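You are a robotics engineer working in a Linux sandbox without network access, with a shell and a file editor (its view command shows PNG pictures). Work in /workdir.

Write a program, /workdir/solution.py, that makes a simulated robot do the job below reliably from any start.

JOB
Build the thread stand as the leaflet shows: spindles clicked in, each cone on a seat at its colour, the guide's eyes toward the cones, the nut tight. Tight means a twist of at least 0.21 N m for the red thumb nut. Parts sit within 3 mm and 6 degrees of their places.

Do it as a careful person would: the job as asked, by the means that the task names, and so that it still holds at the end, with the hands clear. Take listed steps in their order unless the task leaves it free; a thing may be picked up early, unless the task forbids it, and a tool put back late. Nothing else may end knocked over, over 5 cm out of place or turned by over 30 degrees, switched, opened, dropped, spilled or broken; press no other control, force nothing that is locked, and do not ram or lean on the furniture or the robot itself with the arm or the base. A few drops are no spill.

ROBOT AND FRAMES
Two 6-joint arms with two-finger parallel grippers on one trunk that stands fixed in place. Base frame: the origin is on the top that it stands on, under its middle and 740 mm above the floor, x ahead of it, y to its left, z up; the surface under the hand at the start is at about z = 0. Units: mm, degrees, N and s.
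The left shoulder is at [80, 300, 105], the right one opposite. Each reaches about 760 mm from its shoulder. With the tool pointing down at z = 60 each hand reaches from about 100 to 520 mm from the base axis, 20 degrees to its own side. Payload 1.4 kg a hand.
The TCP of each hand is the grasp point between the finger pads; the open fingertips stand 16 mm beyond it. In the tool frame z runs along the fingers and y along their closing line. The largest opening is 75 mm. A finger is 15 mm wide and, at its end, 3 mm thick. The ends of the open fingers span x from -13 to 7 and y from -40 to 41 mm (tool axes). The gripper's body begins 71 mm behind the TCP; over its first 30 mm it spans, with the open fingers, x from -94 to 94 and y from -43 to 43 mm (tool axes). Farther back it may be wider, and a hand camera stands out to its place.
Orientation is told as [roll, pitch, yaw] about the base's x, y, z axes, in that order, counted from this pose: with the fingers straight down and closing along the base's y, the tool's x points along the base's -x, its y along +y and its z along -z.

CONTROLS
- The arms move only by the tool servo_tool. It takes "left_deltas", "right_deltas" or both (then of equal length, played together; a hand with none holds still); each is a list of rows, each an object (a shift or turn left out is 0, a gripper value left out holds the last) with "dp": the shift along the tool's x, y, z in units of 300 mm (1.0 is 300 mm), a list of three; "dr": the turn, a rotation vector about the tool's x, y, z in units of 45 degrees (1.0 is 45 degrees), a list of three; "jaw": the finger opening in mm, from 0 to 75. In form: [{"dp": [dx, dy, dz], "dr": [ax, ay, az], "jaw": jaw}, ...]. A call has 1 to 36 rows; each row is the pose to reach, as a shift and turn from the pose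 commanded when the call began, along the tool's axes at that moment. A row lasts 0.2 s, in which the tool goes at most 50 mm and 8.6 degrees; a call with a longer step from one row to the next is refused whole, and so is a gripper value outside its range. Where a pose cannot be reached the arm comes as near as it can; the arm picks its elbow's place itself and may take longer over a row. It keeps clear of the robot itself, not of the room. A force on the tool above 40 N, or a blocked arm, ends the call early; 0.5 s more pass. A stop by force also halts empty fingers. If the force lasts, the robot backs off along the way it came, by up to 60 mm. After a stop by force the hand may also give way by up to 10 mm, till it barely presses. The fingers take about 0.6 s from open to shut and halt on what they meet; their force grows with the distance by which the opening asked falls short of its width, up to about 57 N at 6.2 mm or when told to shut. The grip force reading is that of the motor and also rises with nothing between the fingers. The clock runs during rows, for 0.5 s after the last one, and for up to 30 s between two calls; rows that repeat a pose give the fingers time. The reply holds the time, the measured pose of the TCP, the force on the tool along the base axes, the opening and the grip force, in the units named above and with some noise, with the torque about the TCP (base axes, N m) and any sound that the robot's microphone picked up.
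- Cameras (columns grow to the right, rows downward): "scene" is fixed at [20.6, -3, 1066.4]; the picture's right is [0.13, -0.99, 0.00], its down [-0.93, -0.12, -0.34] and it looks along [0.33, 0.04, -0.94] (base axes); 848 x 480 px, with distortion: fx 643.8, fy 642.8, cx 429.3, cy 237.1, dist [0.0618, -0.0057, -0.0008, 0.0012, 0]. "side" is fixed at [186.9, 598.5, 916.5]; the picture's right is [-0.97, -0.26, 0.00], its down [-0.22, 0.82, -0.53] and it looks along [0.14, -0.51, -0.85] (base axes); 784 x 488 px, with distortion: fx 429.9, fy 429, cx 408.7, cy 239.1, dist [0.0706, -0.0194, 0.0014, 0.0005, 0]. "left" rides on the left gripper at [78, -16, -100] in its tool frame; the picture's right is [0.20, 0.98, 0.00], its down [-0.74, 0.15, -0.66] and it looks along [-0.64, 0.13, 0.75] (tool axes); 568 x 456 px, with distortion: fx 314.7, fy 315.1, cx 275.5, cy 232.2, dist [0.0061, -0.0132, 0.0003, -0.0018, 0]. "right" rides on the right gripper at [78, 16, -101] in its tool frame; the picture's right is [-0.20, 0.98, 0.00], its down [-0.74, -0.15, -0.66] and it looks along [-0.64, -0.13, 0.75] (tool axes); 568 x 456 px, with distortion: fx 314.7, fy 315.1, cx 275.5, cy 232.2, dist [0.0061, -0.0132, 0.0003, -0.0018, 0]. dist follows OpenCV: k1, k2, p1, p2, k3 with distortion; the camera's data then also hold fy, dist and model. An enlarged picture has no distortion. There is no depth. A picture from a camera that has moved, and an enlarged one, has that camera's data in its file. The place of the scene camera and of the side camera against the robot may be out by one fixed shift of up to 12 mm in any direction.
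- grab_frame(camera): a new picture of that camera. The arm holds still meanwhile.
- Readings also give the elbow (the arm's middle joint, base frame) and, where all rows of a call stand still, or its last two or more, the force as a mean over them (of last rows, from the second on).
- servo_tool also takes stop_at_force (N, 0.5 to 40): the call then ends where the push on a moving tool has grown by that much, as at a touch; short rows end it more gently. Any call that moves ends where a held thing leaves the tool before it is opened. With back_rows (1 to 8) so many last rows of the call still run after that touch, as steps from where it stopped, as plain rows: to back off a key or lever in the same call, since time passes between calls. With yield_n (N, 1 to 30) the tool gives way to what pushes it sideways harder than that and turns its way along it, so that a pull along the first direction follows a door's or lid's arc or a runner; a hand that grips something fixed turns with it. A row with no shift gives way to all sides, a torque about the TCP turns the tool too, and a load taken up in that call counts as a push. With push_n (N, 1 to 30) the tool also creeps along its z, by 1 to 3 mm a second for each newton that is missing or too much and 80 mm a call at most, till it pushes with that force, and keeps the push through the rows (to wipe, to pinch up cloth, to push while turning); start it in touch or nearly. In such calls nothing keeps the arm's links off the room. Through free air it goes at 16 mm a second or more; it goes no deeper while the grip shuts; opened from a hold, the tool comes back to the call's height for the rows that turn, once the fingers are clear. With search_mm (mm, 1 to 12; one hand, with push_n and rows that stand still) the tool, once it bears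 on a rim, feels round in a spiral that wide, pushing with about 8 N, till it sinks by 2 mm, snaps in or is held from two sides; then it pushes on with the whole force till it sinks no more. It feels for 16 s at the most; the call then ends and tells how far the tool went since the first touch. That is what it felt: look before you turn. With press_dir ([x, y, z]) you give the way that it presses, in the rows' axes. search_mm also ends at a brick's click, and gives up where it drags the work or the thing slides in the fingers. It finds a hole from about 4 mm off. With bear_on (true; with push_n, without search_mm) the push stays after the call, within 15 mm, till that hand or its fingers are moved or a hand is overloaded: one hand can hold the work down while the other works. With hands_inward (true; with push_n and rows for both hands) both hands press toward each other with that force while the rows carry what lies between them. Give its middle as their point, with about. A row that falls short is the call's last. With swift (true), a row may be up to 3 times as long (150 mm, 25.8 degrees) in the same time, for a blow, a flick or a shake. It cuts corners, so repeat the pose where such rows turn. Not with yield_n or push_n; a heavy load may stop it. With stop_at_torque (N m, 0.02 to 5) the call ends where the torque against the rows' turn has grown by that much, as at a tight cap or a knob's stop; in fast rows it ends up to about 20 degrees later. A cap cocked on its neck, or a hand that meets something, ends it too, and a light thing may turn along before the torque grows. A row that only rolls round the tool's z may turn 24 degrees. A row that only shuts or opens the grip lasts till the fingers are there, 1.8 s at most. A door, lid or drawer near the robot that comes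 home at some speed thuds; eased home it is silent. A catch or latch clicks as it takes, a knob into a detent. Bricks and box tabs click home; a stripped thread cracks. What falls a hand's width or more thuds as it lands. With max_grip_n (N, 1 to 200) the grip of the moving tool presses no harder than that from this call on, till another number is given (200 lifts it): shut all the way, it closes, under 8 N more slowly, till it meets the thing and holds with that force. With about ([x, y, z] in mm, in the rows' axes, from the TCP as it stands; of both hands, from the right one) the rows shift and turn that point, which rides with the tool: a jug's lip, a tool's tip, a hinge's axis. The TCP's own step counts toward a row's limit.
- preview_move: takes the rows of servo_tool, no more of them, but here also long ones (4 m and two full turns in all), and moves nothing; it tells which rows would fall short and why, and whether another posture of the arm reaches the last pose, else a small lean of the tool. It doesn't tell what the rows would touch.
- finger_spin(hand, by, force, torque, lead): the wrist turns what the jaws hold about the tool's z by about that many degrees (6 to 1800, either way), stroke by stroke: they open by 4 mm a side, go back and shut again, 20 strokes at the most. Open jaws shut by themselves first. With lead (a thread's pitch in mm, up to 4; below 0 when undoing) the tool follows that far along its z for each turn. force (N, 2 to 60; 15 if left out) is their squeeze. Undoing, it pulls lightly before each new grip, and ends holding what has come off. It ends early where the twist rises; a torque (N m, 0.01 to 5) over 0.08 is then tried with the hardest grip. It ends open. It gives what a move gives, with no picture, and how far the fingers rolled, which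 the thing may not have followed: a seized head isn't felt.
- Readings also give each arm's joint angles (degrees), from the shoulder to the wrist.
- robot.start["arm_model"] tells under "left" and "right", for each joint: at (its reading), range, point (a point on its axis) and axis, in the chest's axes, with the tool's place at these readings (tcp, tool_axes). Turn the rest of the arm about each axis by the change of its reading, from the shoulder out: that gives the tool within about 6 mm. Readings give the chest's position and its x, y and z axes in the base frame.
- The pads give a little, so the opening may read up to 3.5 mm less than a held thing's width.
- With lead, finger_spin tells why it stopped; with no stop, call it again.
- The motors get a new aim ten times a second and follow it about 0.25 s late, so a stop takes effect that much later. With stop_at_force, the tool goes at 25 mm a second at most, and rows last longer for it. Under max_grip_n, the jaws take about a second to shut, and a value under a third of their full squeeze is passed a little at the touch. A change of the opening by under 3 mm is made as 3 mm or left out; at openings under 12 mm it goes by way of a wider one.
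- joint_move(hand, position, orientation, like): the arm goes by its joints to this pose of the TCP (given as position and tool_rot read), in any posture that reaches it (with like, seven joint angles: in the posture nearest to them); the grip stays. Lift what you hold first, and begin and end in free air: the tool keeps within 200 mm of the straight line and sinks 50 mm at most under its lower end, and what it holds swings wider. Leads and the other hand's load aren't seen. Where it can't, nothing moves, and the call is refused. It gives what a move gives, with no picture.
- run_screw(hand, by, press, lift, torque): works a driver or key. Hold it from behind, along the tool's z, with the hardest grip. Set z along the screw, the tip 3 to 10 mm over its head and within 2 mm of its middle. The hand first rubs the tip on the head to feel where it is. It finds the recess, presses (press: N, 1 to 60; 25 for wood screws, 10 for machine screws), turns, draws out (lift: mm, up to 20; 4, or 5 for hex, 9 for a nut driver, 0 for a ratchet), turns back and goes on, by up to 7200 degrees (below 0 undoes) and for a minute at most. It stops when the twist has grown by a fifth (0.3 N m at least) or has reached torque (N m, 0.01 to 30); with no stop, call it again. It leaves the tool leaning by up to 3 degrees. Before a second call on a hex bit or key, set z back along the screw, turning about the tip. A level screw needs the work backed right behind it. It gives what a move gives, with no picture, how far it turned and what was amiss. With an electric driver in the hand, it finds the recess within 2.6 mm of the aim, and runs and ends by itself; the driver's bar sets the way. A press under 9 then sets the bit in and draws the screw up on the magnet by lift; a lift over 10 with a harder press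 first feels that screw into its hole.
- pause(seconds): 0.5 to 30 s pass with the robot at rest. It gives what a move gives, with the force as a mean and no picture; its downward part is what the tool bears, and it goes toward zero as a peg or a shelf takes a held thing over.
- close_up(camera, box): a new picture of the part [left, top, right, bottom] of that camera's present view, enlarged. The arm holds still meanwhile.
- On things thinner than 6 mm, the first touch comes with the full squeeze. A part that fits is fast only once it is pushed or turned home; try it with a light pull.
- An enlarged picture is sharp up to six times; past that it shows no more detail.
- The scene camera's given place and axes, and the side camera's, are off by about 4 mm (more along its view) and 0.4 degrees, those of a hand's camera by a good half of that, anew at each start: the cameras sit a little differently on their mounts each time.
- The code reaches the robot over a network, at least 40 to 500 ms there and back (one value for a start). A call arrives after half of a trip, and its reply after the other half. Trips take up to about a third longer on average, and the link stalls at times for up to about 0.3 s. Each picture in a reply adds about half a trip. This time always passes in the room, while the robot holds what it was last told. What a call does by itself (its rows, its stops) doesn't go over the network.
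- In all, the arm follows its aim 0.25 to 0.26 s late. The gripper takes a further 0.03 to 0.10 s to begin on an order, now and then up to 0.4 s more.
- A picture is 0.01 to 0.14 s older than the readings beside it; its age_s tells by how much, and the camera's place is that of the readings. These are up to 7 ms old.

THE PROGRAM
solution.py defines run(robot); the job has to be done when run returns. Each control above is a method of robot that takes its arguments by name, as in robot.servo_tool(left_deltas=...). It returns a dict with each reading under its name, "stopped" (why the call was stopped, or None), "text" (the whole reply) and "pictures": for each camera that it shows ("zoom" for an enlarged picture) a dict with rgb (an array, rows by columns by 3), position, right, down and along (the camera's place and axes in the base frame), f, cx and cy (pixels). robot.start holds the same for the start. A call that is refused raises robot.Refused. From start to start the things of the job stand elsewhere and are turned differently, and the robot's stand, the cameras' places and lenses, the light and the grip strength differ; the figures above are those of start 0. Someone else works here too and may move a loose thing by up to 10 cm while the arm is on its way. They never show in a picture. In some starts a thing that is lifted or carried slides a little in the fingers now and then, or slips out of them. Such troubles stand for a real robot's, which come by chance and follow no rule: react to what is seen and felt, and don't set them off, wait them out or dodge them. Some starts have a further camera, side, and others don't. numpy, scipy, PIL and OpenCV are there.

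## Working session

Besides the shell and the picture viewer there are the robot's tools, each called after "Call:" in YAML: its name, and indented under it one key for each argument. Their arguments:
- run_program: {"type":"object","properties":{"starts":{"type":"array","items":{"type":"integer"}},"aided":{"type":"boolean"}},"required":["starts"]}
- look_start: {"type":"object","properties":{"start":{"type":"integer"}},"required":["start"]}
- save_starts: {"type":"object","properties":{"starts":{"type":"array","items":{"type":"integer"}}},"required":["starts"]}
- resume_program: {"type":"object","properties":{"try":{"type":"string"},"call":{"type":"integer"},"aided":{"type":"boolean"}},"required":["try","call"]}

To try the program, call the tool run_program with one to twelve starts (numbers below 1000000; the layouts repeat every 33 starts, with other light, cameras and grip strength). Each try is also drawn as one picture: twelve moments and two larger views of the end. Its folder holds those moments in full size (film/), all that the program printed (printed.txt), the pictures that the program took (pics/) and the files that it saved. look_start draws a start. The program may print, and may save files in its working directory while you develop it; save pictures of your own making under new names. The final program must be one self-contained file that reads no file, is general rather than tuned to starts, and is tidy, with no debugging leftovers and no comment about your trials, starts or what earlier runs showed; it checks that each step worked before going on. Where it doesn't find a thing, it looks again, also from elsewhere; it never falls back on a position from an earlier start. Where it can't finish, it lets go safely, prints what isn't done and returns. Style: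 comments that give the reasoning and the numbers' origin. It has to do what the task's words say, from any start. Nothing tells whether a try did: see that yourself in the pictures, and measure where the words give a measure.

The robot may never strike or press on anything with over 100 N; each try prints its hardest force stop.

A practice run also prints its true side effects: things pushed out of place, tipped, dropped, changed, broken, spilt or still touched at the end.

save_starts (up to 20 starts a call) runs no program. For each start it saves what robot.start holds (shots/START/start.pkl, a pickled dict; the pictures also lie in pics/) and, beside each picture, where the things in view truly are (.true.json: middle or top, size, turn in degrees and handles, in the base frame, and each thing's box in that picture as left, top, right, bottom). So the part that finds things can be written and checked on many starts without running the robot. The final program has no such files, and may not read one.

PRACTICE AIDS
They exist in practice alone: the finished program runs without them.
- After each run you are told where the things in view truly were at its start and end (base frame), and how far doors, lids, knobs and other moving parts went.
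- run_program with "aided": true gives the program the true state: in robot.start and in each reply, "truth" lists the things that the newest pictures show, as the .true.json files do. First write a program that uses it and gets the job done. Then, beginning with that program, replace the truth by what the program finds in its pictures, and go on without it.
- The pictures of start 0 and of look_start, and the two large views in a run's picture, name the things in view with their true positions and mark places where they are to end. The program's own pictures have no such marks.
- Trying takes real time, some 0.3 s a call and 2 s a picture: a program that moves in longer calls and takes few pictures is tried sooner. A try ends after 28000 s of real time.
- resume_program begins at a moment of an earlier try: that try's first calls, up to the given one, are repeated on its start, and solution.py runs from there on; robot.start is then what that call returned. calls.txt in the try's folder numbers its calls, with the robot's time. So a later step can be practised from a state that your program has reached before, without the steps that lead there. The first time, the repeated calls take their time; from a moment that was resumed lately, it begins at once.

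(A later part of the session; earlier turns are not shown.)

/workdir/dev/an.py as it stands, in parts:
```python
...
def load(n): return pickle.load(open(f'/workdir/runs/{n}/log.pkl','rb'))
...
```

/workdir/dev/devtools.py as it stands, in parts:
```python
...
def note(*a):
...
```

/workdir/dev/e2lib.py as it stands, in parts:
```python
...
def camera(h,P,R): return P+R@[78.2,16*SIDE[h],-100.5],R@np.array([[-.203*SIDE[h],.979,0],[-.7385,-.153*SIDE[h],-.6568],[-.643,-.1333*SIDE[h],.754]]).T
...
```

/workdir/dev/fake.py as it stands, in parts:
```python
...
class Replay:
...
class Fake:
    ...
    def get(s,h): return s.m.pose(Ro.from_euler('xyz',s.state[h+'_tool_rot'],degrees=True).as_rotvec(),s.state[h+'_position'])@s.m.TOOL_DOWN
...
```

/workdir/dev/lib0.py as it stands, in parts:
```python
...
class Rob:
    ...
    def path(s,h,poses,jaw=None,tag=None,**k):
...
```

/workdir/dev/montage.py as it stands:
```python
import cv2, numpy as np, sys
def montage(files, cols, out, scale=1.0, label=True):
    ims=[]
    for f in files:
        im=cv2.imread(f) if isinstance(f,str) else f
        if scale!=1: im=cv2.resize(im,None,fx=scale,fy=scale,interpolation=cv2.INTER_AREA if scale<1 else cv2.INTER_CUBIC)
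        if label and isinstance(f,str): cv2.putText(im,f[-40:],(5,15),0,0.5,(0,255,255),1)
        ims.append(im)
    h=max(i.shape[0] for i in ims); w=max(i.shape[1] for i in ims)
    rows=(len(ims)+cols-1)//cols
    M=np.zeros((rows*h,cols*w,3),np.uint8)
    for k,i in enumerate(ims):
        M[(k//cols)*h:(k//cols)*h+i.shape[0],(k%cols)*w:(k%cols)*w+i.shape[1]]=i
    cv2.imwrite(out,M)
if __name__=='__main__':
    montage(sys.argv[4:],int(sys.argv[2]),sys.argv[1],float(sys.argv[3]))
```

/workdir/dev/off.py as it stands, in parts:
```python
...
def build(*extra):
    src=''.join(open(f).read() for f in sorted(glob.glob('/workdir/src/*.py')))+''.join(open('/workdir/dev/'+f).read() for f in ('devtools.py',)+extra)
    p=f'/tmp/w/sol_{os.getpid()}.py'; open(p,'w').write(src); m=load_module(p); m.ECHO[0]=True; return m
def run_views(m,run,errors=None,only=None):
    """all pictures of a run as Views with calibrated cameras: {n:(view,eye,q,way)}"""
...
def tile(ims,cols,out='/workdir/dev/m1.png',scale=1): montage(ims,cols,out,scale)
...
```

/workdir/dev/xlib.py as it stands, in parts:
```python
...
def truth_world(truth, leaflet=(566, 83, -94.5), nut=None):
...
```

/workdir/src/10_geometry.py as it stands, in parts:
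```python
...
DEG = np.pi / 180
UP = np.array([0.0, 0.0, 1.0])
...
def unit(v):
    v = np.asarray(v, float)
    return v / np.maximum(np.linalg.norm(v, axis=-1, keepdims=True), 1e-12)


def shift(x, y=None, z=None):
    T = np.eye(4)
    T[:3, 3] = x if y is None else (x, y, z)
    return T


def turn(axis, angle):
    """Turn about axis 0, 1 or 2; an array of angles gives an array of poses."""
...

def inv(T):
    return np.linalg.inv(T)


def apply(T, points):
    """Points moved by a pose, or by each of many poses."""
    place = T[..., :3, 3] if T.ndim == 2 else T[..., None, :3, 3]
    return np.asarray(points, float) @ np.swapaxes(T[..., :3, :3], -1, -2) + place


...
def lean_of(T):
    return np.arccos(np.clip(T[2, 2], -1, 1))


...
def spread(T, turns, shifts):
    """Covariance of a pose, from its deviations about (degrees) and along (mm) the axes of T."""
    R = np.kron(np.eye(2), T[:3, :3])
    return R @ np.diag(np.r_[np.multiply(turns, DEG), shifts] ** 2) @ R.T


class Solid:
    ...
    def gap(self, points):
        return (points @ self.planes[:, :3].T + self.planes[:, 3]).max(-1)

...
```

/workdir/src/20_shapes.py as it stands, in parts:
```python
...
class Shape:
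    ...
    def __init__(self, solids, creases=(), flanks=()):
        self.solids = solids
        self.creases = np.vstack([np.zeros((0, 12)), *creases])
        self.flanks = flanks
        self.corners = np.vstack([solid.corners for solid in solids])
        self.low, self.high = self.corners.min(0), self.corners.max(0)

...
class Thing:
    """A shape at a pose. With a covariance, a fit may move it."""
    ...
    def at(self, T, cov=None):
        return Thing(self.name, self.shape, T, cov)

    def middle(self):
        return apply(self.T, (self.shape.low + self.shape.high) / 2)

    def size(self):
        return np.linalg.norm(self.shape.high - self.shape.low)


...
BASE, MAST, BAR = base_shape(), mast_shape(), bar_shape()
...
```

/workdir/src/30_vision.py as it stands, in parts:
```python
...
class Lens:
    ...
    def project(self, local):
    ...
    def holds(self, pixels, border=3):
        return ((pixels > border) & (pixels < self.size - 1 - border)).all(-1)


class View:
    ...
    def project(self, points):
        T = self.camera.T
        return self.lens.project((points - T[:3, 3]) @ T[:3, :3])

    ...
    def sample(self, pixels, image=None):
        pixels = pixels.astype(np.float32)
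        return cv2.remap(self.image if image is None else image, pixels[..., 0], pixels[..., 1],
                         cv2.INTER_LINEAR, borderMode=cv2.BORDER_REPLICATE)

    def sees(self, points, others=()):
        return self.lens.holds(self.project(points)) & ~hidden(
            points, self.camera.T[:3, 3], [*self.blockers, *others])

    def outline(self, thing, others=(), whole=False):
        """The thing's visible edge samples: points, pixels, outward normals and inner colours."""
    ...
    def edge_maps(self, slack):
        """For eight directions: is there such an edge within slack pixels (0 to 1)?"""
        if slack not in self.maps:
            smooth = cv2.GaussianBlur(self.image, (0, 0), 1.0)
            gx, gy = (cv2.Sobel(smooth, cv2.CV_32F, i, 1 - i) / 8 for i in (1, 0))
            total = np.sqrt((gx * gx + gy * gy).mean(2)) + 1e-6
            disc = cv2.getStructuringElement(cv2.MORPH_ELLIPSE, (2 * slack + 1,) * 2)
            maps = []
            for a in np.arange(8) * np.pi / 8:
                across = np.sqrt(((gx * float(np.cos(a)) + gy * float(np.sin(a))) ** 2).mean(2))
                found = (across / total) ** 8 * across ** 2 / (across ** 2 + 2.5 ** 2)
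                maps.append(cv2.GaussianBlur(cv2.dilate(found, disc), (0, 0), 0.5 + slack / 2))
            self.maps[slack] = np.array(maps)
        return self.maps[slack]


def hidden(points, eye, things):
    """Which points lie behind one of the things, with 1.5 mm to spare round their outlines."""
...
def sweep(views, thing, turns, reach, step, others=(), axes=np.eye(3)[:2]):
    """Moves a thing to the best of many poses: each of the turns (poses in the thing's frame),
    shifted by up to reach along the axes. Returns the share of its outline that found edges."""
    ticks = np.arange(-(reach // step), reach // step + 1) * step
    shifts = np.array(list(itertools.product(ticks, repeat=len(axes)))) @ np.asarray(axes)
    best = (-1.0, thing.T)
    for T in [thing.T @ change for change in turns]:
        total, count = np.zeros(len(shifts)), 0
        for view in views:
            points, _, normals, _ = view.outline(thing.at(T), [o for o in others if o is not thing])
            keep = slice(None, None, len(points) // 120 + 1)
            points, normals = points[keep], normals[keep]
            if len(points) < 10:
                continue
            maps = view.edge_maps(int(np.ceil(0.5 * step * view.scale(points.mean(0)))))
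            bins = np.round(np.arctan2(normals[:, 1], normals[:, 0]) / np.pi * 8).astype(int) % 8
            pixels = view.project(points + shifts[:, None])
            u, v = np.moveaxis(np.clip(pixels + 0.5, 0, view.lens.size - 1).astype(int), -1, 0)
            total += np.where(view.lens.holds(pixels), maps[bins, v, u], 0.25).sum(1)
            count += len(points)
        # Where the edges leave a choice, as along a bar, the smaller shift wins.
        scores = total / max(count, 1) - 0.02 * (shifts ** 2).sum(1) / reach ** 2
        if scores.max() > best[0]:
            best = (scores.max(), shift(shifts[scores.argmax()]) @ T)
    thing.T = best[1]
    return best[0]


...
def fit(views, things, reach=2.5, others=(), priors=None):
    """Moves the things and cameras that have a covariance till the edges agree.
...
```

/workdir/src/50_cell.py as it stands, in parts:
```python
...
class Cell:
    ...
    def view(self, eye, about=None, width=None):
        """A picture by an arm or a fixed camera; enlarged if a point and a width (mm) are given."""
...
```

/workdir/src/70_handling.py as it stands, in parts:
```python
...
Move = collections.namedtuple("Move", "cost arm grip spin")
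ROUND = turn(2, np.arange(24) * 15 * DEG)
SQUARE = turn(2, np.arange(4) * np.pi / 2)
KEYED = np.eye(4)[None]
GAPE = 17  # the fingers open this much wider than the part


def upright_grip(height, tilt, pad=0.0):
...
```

View /workdir/dev/m1.png

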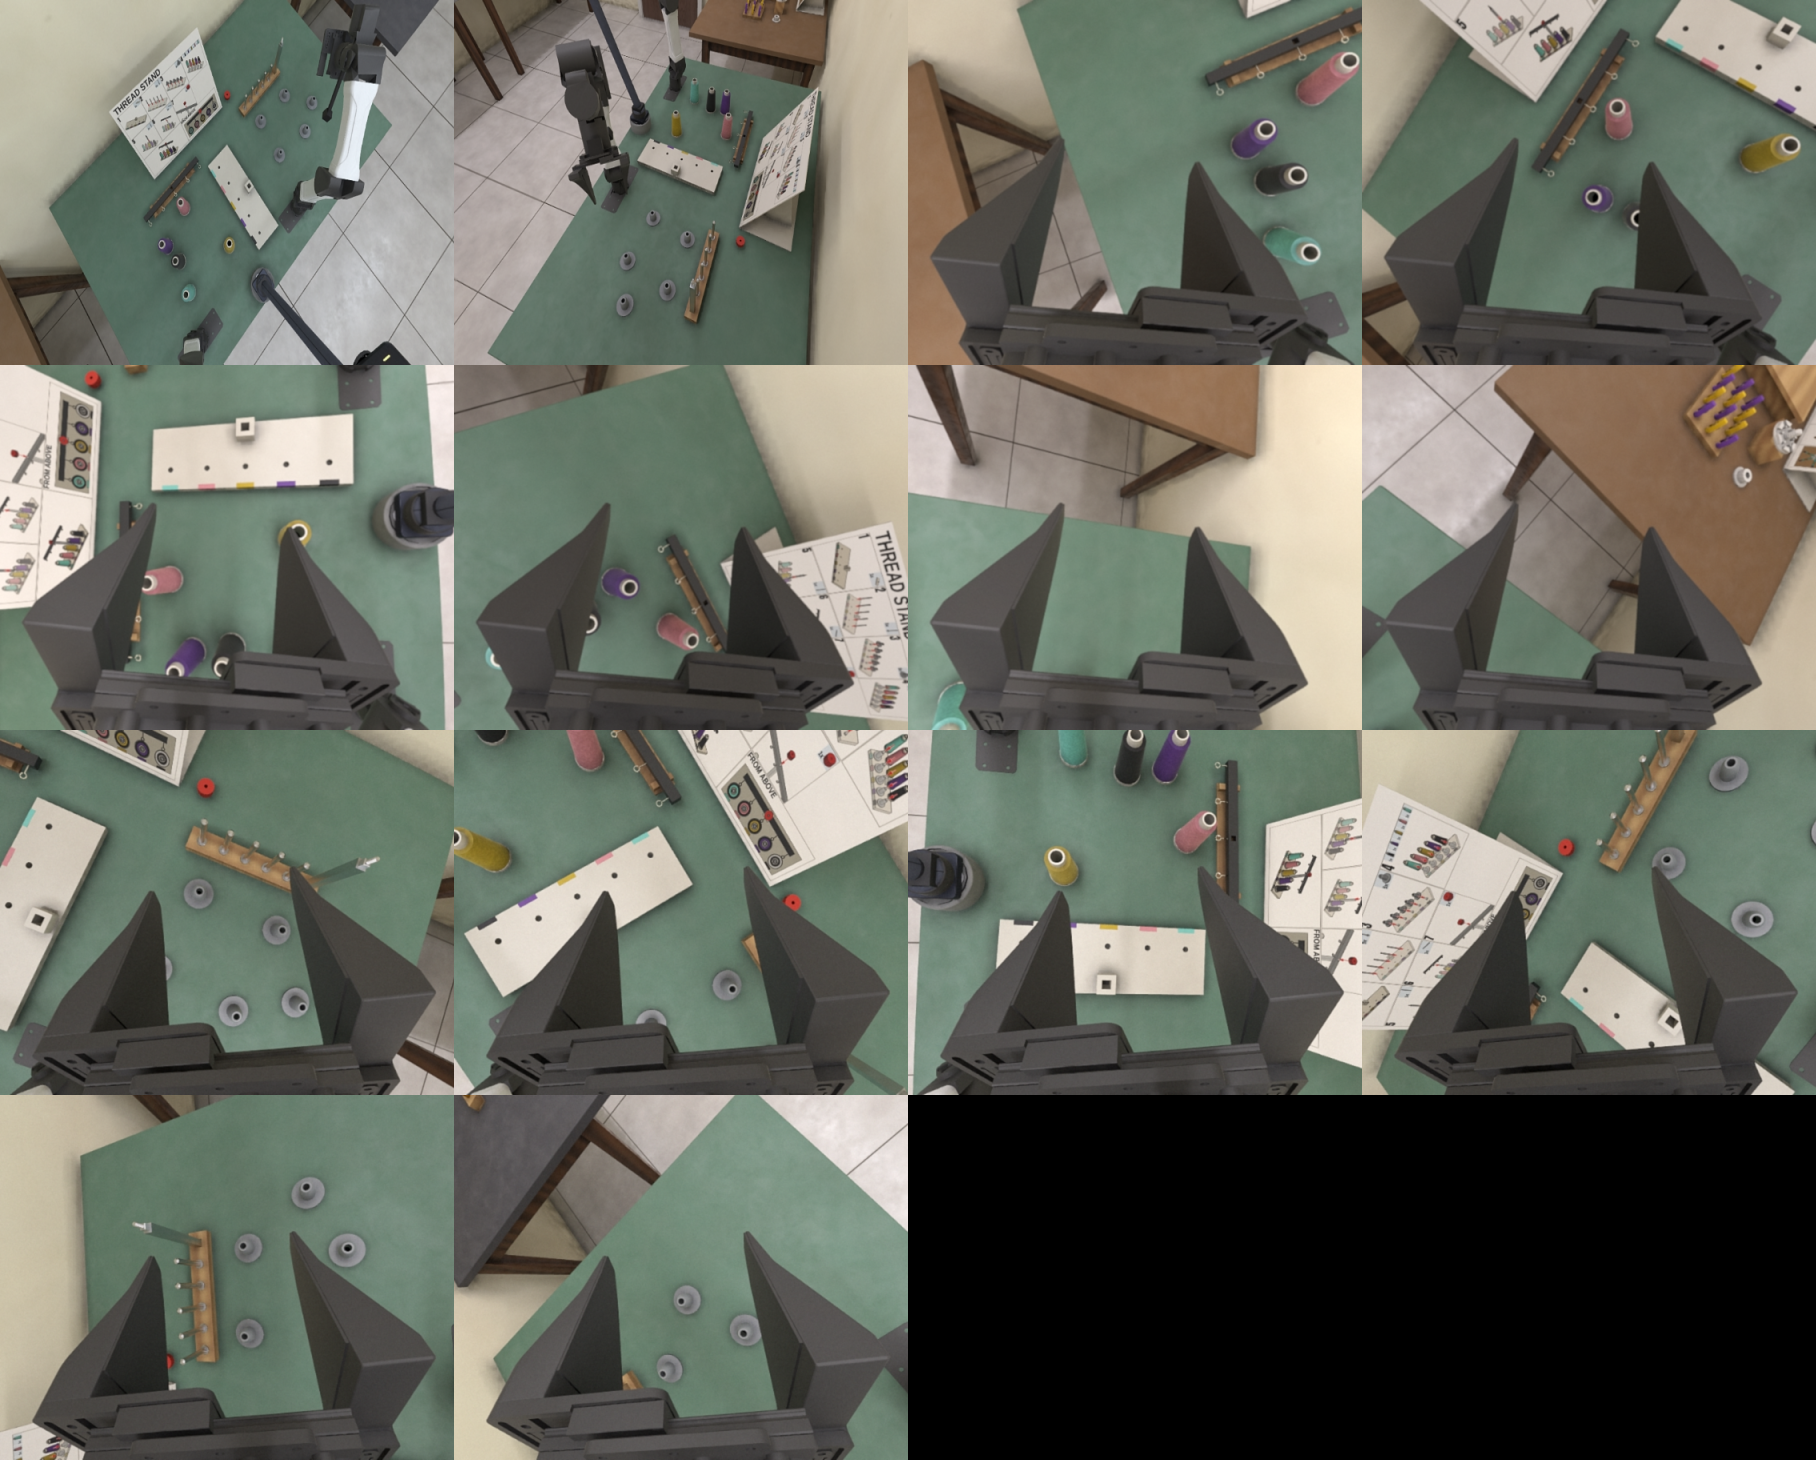

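```bash
cd /workdir; cat > dev/col.py <<'E'
import sys; sys.path.insert(0,'/workdir/dev')
from off import *
m=build('xlib.py'); import collections
S=collections.defaultdict(list)
def feat(rgb): l=np.log(np.maximum(rgb,1)+4); return np.stack([l[...,1],l[...,0]-l[...,1],l[...,2]-l[...,1]],-1)
for n in range(40):
    if n%33==5: continue
    F=Fake(n,m); c=m.Cell(F); th=m.truth_world(F.start['truth']) if any('mast' in t['name'] for t in F.start['truth']) else None
    if not th: continue
    th=[t for t in th if t.name!='leaflet']
    for cam in c.fixed:
        v=c.view(cam); g=np.array([(x,y,0) for x in range(150,520,15) for y in range(-500,500,15)],float)
        g=g[v.sees(g,th)]
        if len(g)<50: continue
        f=feat(v.sample(v.project(g)[None])[0]); t0=np.median(f,0); S['table_abs'].append(t0); S['table_sd'].append(np.percentile(np.abs(f-t0),80,axis=0))
        for t in th:
            p={'base':(36,10,18),'seat':(0,0,15),'bar':(40,0,12),'rack':(0,14,20),'spindle':None,'mast':None}.get(t.name,(0,0,45))
            if p is None: continue
            P=m.apply(t.T,p)[None]
            if 'cone' in t.name or t.name=='seat':
                d=m.unit((v.camera.T[:3,3]-P[0])*(1,1,0)); P=P+d*(22 if 'cone' in t.name else 18)-(m.UP*11 if t.name=='seat' else 0)
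            if v.sees(P,[o for o in th if o is not t])[0]: S[t.name].append(feat(v.sample(v.project(P)[None])[0,0])-t0)
        b=th[0]
        for k,(x,_) in enumerate(m.HOLES):
            P=m.apply(b.T,(x,-56,18))[None]
            if v.sees(P,th[1:])[0]: S[f'mark{k}'].append(feat(v.sample(v.project(P)[None])[0,0])-t0)
for k,x in sorted(S.items()): x=np.array(x); print(f'{k:12s}',len(x),np.percentile(x,50,0),np.percentile(x,15,0),np.percentile(x,85,0))
E
python3 dev/col.py
```

```text
bar          55 [-0.63  0.21  0.08] [-0.71  0.17  0.05] [-0.51  0.23  0.11]
base         60 [0.52 0.23 0.07] [0.49 0.22 0.06] [0.56 0.24 0.07]
black cone   60 [-0.95  0.16  0.08] [-1.16  0.14  0.03] [-0.69  0.18  0.1 ]
mark0        55 [ 0.47 -0.07  0.06] [ 0.03 -0.15  0.04] [0.54 0.15 0.07]
mark1        59 [0.18 0.41 0.11] [-0.17  0.25  0.08] [0.49 0.51 0.15]
mark2        64 [ 0.3   0.27 -0.34] [-0.06  0.22 -0.59] [ 0.51  0.32 -0.03]
mark3        67 [-0.21  0.31  0.34] [-0.42  0.23  0.12] [0.44 0.46 0.59]
mark4        63 [-0.26  0.21  0.07] [-0.68  0.08  0.04] [0.46 0.23 0.1 ]
pink cone    59 [-0.19  0.59  0.15] [-0.3   0.54  0.12] [-0.11  0.62  0.17]
purple cone  66 [-0.84  0.53  0.73] [-0.93  0.43  0.54] [-0.68  0.59  0.8 ]
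rack         35 [-0.14  0.41 -0.19] [-0.3   0.22 -0.22] [-0.07  0.45 -0.1 ]
seat         270 [-0.06  0.18  0.14] [-0.22  0.11  0.09] [0.03 0.19 0.16]
table_abs    76 [ 4.77 -0.19 -0.13] [ 4.65 -0.23 -0.17] [ 4.91 -0.15 -0.09]
table_sd     76 [0.11 0.02 0.02] [0.09 0.02 0.01] [0.12 0.02 0.02]
teal cone    59 [ 0.12 -0.25  0.04] [-0.05 -0.28  0.01] [ 0.2  -0.2   0.05]
yellow cone  57 [-0.07  0.33 -0.73] [-0.19  0.28 -1.04] [ 0.04  0.35 -0.39]
```

```bash
cd /workdir; python3 - <<'E'
import re
p='src/30_vision.py'; s=open(p).read()
s=s.replace('''        return self.lens.holds(self.project(points)) & ~hidden(
            points, self.camera.T[:3, 3], [*self.blockers, *others])
''','''        seen = self.lens.holds(self.project(points)) & (apply(inv(self.camera.T), points)[:, 2] > 0)
        seen[seen] = ~hidden(points[seen], self.camera.T[:3, 3], [*self.blockers, *others])
        return seen
''')
s=s.replace("self.maps[slack] = np.array(maps)","self.maps[slack] = np.array(maps, np.float16)")
s=s.replace("maps[bins, v, u], 0.25).sum(1)","maps[bins, v, u], 0.25).sum(1, float)")
open(p,'w').write(s)
E
cat > src/55_finding.py <<'E'


# ----------------------------------------------------------------------------------------------
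# Finding. Colour tells roughly where a thing may be, and its edges then confirm and place it.
# ----------------------------------------------------------------------------------------------
# A tint is a colour's logarithm: green, red over green and blue over green, each less the table's
# in the same camera. That takes out the light's and the camera's cast.
TINTS = {"table": (0, 0, 0), "shade": (-0.6, 0.02, 0), "white": (0.52, 0.23, 0.07), "grey": (-0.08, 0.18, 0.14),
         "black": (-0.8, 0.19, 0.08), "wood": (-0.12, 0.42, -0.2), "red": (-0.7, 1.25, 0),
         "teal": (0.1, -0.25, 0.04), "pink": (-0.2, 0.59, 0.15), "purple": (-0.84, 0.53, 0.73),
         "yellow": (-0.07, 0.33, -0.8)}
THREADS = ("teal", "pink", "purple", "yellow", "black")
LAYERS = (2, 10, 18, 28, 50, 80, 140, 220)
GRID = 4.0


def logs(rgb):
    r, g, b = np.moveaxis(np.log(np.maximum(rgb, 0) + 4), -1, 0)
    return np.stack([g, r - g, b - g], -1)


def table_colours(views):
    """For each camera, the middle colour of the work area, most of which is bare table."""
    points = np.array([(x, y, 0.0) for x in range(150, 520, 12) for y in range(-500, 500, 12)])
    samples = collections.defaultdict(list)
    for view in views:
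        samples[view.camera.name].append(logs(view.sample(view.project(points)[None])[0])[view.sees(points)])
    return {name: np.median(np.vstack(rows), 0) for name, rows in samples.items()}


def tint_gaps(colours, names=TINTS):
    """How unlike each of the named tints the colours are. Brightness counts less, as shading moves it."""
    return np.linalg.norm((colours[..., None, :] - [TINTS[name] for name in names]) * (0.3, 1, 1), axis=-1)


def tint_picture(view, table):
    """The number of the nearest tint for each pixel."""
    colours = logs(view.image) - table
    bare = np.abs(colours[..., 1:]).max(-1) < 0.05
    if bare.mean() > 0.05:
        colours[..., 0] -= np.median(colours[bare, 0])
    return tint_gaps(colours).argmin(-1).astype(np.uint8)


def yaws(step, span=360):
    return turn(2, np.arange(0, span, step) * DEG)


class Survey:
    """For points in layers over a part of the table, how many of the pictures show each tint there.
    Inside a thing all of them show its tint."""

    def __init__(self, views, tables, low=(60, -700), high=(800, 700)):
        self.views = views
        self.points = np.stack(np.meshgrid(LAYERS, *(np.arange(a, b, GRID) for a, b in zip(low, high)),
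                                           indexing="ij"), -1)[..., [1, 2, 0]]
        flat = self.points.reshape(-1, 3)
        counts = np.zeros((len(TINTS), len(flat)), np.float32)
        for view in views:
            seen = np.flatnonzero(view.sees(flat))
            u, v = np.round(view.project(flat[seen])).astype(int).T
            counts[tint_picture(view, tables[view.camera.name])[v, u], seen] += 1
        self.shares = dict(zip(TINTS, (counts / (counts.sum(0) + 0.3)).reshape(-1, *self.points.shape[:3])))

    def places(self, shape, tint, poses, known):
        """Scores and poses, best first, at which the shape is filled with its tint and not ringed
        by it. The poses tell how it may lie; they are shifted all over the area."""
        share = self.shares[tint].copy()
        for thing in known:
            near = np.linalg.norm(self.points - thing.middle(), axis=-1) < thing.size() / 2 + 6
            near[near] = thing.shape.gap(apply(inv(thing.T), self.points[near])) < 4
            share[near] = 0
        half = int(np.linalg.norm(shape.corners, axis=1).max() / GRID) + 6
        plane = np.moveaxis(np.mgrid[-half:half + 1, -half:half + 1, :1] * GRID, 0, -1)[:, :, 0]
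        scores = np.zeros((len(poses), *share.shape[1:]), np.float32)
        for score, T in zip(scores, poses):
            gaps = np.array([shape.gap(apply(inv(T), plane + UP * z)) for z in LAYERS])
            inside = gaps <= 0
            around = (gaps > 8) & (gaps < 20) & inside.any((1, 2), keepdims=True)
            for layer, kernel in zip(share, inside / inside.sum() - around / around.sum()):
                if kernel.any():
                    score += cv2.filter2D(layer, -1, kernel.astype(np.float32), borderType=cv2.BORDER_CONSTANT)
        best, which = scores.max(0), scores.argmax(0)
        peaks = np.argwhere((best == cv2.dilate(best, np.ones((7, 7), np.uint8))) & (best > 0.15))
        return sorted(((best[i, j], shift(*self.points[0, i, j, :2], 0) @ poses[which[i, j]]) for i, j in peaks),
                      key=lambda place: -place[0])

    def confirm(self, thing, turns, known, reach=8):
        """Fits a thing that lies about right to the edges. Returns the share of them that it found."""
        views = [view for view in self.views if len(view.outline(thing, known)[0]) > 20]
        sweep(views, thing, turns, reach, reach / 4, known)
        free = 0.01 if thing.shape.is_round and lean_of(thing.T) < 0.1 else 3
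        thing.cov = spread(np.eye(4), (0.01, 0.01, free), (6, 6, 0.5))
        if thing.shape is BAR:
            thing.cov += spread(thing.T, (1, 4, 0), (0, 0, 0)) + spread(np.eye(4), (0, 0, 0), (0, 0, 7))
        for _ in range(2):
            fit(views, [thing], 4, known)
        return sweep(views, thing.at(thing.T), KEYED, 1, 2, known)

    def find(self, name, shape, tint, poses, known, variants=KEYED, tries=3):
        """The best match for a thing, or None. Variants are turns that its colour cannot tell apart."""
        found = []
        for colour, T in self.places(shape, tint, poses, known)[:tries]:
            for variant in variants:
                thing = Thing(name, shape, T @ variant)
                edges = self.confirm(thing, turn(2, np.arange(-3, 4) * DEG) if len(poses) > 1 else KEYED, known,
                                     8 + thing.size() / 40)
                note("candidate", [thing], float(colour), float(edges))
                if edges > 0.4 and thing.seen > 20:
                    thing.merit = colour + 2 * edges
                    found.append(thing)
        return max(found, key=lambda thing: thing.merit, default=None)
E
python3 - <<'E'
p='/workdir/src/20_shapes.py'; s=open(p).read()
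s=s.replace('''        self.flanks = flanks
''','''        self.flanks = flanks
        self.is_round = bool(flanks) and len(self.creases) < 300
''')
open(p,'w').write(s)
p='/workdir/src/10_geometry.py'; s=open(p).read()
s=s.replace('''def inv(T):''','''ROUND = turn(2, np.arange(24) * 15 * DEG)
SQUARE = turn(2, np.arange(4) * np.pi / 2)
KEYED = np.eye(4)[None]


def inv(T):''')
open(p,'w').write(s)
p='/workdir/src/70_handling.py'; s=open(p).read()
s=s.replace('''ROUND = turn(2, np.arange(24) * 15 * DEG)
SQUARE = turn(2, np.arange(4) * np.pi / 2)
KEYED = np.eye(4)[None]
''','')
open(p,'w').write(s)
E
cat > dev/f1.py <<'E'
import sys,time; sys.path.insert(0,'/workdir/dev')
from off import *
m=build('xlib.py'); run=sys.argv[1]
cal=pickle.load(open(f'/workdir/runs/{run}/cal.pkl','rb'))
c,V=run_views(m,run,errors=cal['e1']); V=list(V.values())[:14]; fixed=[v for v in V if v.camera.name in c.fixed]; hands=[v for v in V if v not in fixed][:12]
print([ (n,s.is_round) for n,s in dict(m=m.MAST,s=m.SPINDLE,c=m.CONE,n=m.NUT,se=m.SEAT,b=m.BAR).items()])
tb=m.table_colours(V); print(tb)
t=time.time(); S=m.Survey(fixed[:1],tb); print('survey',time.time()-t)
flip=m.turn(2,np.array([0,np.pi]))
b=S.find('base',m.BASE,'white',m.yaws(4,180),[],flip); print(time.time()-t)
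S=m.Survey(hands,tb); print('survey',time.time()-t); known=[b.at(cal['base'])]
def f(*a,**k):
    x=S.find(*a,**k); print('==>',a[0],time.time()-t, None if x is None else x.T[:3,3]); x and known.append(x)
f('leaflet',m.LEAFLET,'white',m.turn(2,np.arange(-130,-49,4)*m.DEG),known)
f('rack',m.RACK,'wood',m.yaws(4,180),known)
f('bar',m.BAR,'black',m.shift(0,0,7)@m.yaws(3,180),known,flip,tries=2)
f('rest',m.REST,'wood',m.yaws(4,180),known)
for n in m.THREADS: f(n+' cone',m.CONE,n,m.KEYED,known)
for n in range(6): f('seat',m.SEAT,'grey',m.KEYED,known,tries=1)
f('nut',m.NUT,'red',m.KEYED,known)
for x in Replay(run).start['truth']: print(x['name'],x['centre'],x['yaw'])
cols=np.array([(90,130,90),(50,80,50),(255,255,255),(150,150,150),(0,0,0),(60,120,180),(0,0,255),(200,220,0),(200,150,255),(160,0,120),(0,220,255)],np.uint8)
tile([cv2.resize(cols[m.tint_picture(v,tb[v.camera.name])],(568,456),interpolation=0) for v in V[:12]],4,scale=.6)
E
python3 dev/f1.py 008_start20 2>&1 | cut -c1-170
```

```text
[('m', True), ('s', True), ('c', True), ('n', True), ('se', True), ('b', False)]
{'scene': array([ 4.72, -0.23, -0.11], dtype=float32), 'side': array([ 4.68, -0.17, -0.12], dtype=float32), 'left': array([ 4.85, -0.17, -0.13], dtype=float32), 'right': 
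survey 6.75298285484314
[0] candidate <base [ 266.9 -123.2    0.3] lean 0.0 yaw 177.9 sup 1.00/347> 0.42 0.82
[0] candidate <base [ 267.1 -123.2    0.2] lean 0.0 yaw -2.1 sup 0.38/134> 0.42 0.47
[0] candidate <base [ 731.3 -146.8    0. ] lean 0.0 yaw 84.7 sup 0.23/82> 0.22 0.40
[0] candidate <base [ 725.  -148.1   -0. ] lean 0.0 yaw -96.1 sup 0.18/64> 0.22 0.39
[0] candidate <base [732.7 -27.8   0. ] lean 0.0 yaw 90.4 sup 0.32/112> 0.21 0.42
[0] candidate <base [727.9 -28.4   0. ] lean 0.0 yaw -88.2 sup 0.28/96> 0.21 0.39
8.932427167892456
survey 37.378254890441895
[0] candidate <leaflet [614.7 -79.   -0.1] lean 0.0 yaw -87.2 sup 0.22/64> 0.39 0.41
[0] candidate <leaflet [630.5 487.7  -0. ] lean 0.0 yaw -85.7 sup 0.06/15> 0.23 0.06
[0] candidate <leaflet [579.2 -70.1  -1.3] lean 0.0 yaw -92.6 sup 0.63/225> 0.22 0.90
==> leaflet 41.51136326789856 [579.18 -70.14  -1.26]
[0] candidate <rack [ 485.4 -463.9   -0.7] lean 0.0 yaw 89.6 sup 0.70/275> 0.77 0.81
[0] candidate <rack [497.   90.6   0.1] lean 0.0 yaw 89.0 sup 0.46/297> 0.36 0.55
[0] candidate <rack [599.8 685.8  -0. ] lean 0.0 yaw 4.4 sup 0.11/30> 0.25 0.11
==> rack 43.42984390258789 [ 485.37 -463.86   -0.68]
[0] candidate <bar [505.6  99.5   9.1] lean 1.0 yaw 89.2 sup 0.50/795> 0.89 0.46
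[0] candidate <bar [505.3 100.    9.8] lean 0.9 yaw -90.7 sup 0.73/1212> 0.89 0.66
[0] candidate <bar [469.1 564.3  10.6] lean 1.5 yaw 91.1 sup 0.08/71> 0.18 0.08
[0] candidate <bar [480.  572.4   3.2] lean 6.7 yaw -90.0 sup 0.07/64> 0.18 0.09
==> bar 49.68535399436951 [505.3   99.97   9.79]
[0] candidate <rest [494.8  95.3  -0.1] lean 0.0 yaw 85.2 sup 0.28/44> 0.34 0.45
[0] candidate <rest [557.2 686.    0. ] lean 0.0 yaw 2.0 sup 0.28/20> 0.28 0.14
[0] candidate <rest [582.3 689.    0. ] lean 0.0 yaw 4.2 sup 0.14/11> 0.28 0.18
==> rest 51.15521454811096 [494.79  95.29  -0.09]
[0] candidate <teal cone [197.5 250.   -0.3] lean 0.0 yaw 0.0 sup 0.57/134> 0.54 0.65
==> teal cone 51.50355648994446 [197.47 250.04  -0.26]
[0] candidate <pink cone [418.6  99.7  -2.4] lean 0.0 yaw -0.0 sup 0.65/834> 0.67 0.77
==> pink cone 52.30358147621155 [418.63  99.69  -2.42]
[0] candidate <purple cone [373.9 236.4  -2.4] lean 0.0 yaw -0.0 sup 0.70/709> 0.53 0.74
==> purple cone 53.08159136772156 [373.86 236.36  -2.45]
[0] candidate <yellow cone [185.3  26.   -0.4] lean 0.0 yaw -0.0 sup 0.73/555> 0.57 0.82
==> yellow cone 53.69894027709961 [185.27  26.04  -0.43]
[0] candidate <black cone [299.6 225.   -2.9] lean 0.0 yaw 0.0 sup 0.68/519> 0.66 0.74
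[0] candidate <black cone [ 73.3 222.8  -0. ] lean 0.0 yaw 0.0 sup 0.16/22> 0.49 0.25
[0] candidate <black cone [  76.7 -219.2   -0. ] lean 0.0 yaw 0.0 sup 0.14/18> 0.40 0.30
==> black cone 54.924830198287964 [299.6  224.96  -2.88]
[0] candidate <seat [ 387.  -547.9   -0.7] lean 0.0 yaw -0.0 sup 0.67/408> 0.72 0.76
==> seat 55.69849252700806 [ 386.96 -547.9    -0.71]
[0] candidate <seat [ 272.3 -629.1   -1.2] lean 0.0 yaw 0.0 sup 0.81/366> 0.71 0.81
==> seat 56.284273862838745 [ 272.27 -629.14   -1.23]
[0] candidate <seat [ 398.2 -386.    -0.5] lean 0.0 yaw -0.0 sup 0.73/413> 0.70 0.78
==> seat 56.888888359069824 [ 398.19 -386.05   -0.5 ]
[0] candidate <seat [ 220.3 -522.    -0.8] lean 0.0 yaw 0.0 sup 0.84/343> 0.70 0.82
==> seat 57.408748149871826 [ 220.33 -522.05   -0.84]
[0] candidate <seat [493.8 594.6   0.1] lean 0.0 yaw -0.0 sup 0.15/34> 0.42 0.22
==> seat 57.89398646354675 None
[0] candidate <seat [493.8 594.6   0.1] lean 0.0 yaw -0.0 sup 0.15/34> 0.42 0.22
==> seat 58.4068329334259 None
[0] candidate <nut [ 585.6 -331.    -0.3] lean 0.0 yaw -0.0 sup 0.70/167> 0.84 0.77
==> nut 58.854615926742554 [ 585.57 -331.02   -0.34]
thread stand base [262.0, -129.0, 20.0] 178.0
grey cone seat [245.0, -364.0, 17.0] -59.0
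teal thread cone [195.0, 248.0, 50.0] 118.0
grey cone seat [221.0, -520.0, 17.0] -52.0
pink thread cone [414.0, 98.0, 50.0] -77.0
grey cone seat [274.0, -626.0, 17.0] 33.0
yellow thread cone [183.0, 26.0, 50.0] 62.0
grey cone seat [397.0, -384.0, 17.0] 146.0
purple thread cone [369.0, 234.0, 50.0] 110.0
grey cone seat [388.0, -545.0, 17.0] 85.0
black thread cone [295.0, 222.0, 50.0] 83.0
square mast [485.0, -565.0, 104.0] -90.0
thread guide bar [487.0, 100.0, 20.0] -90.0
steel spindle [485.0, -355.0, 57.0] 90.0
steel spindle [485.0, -397.0, 57.0] 90.0
steel spindle [485.0, -439.0, 57.0] 90.0
```

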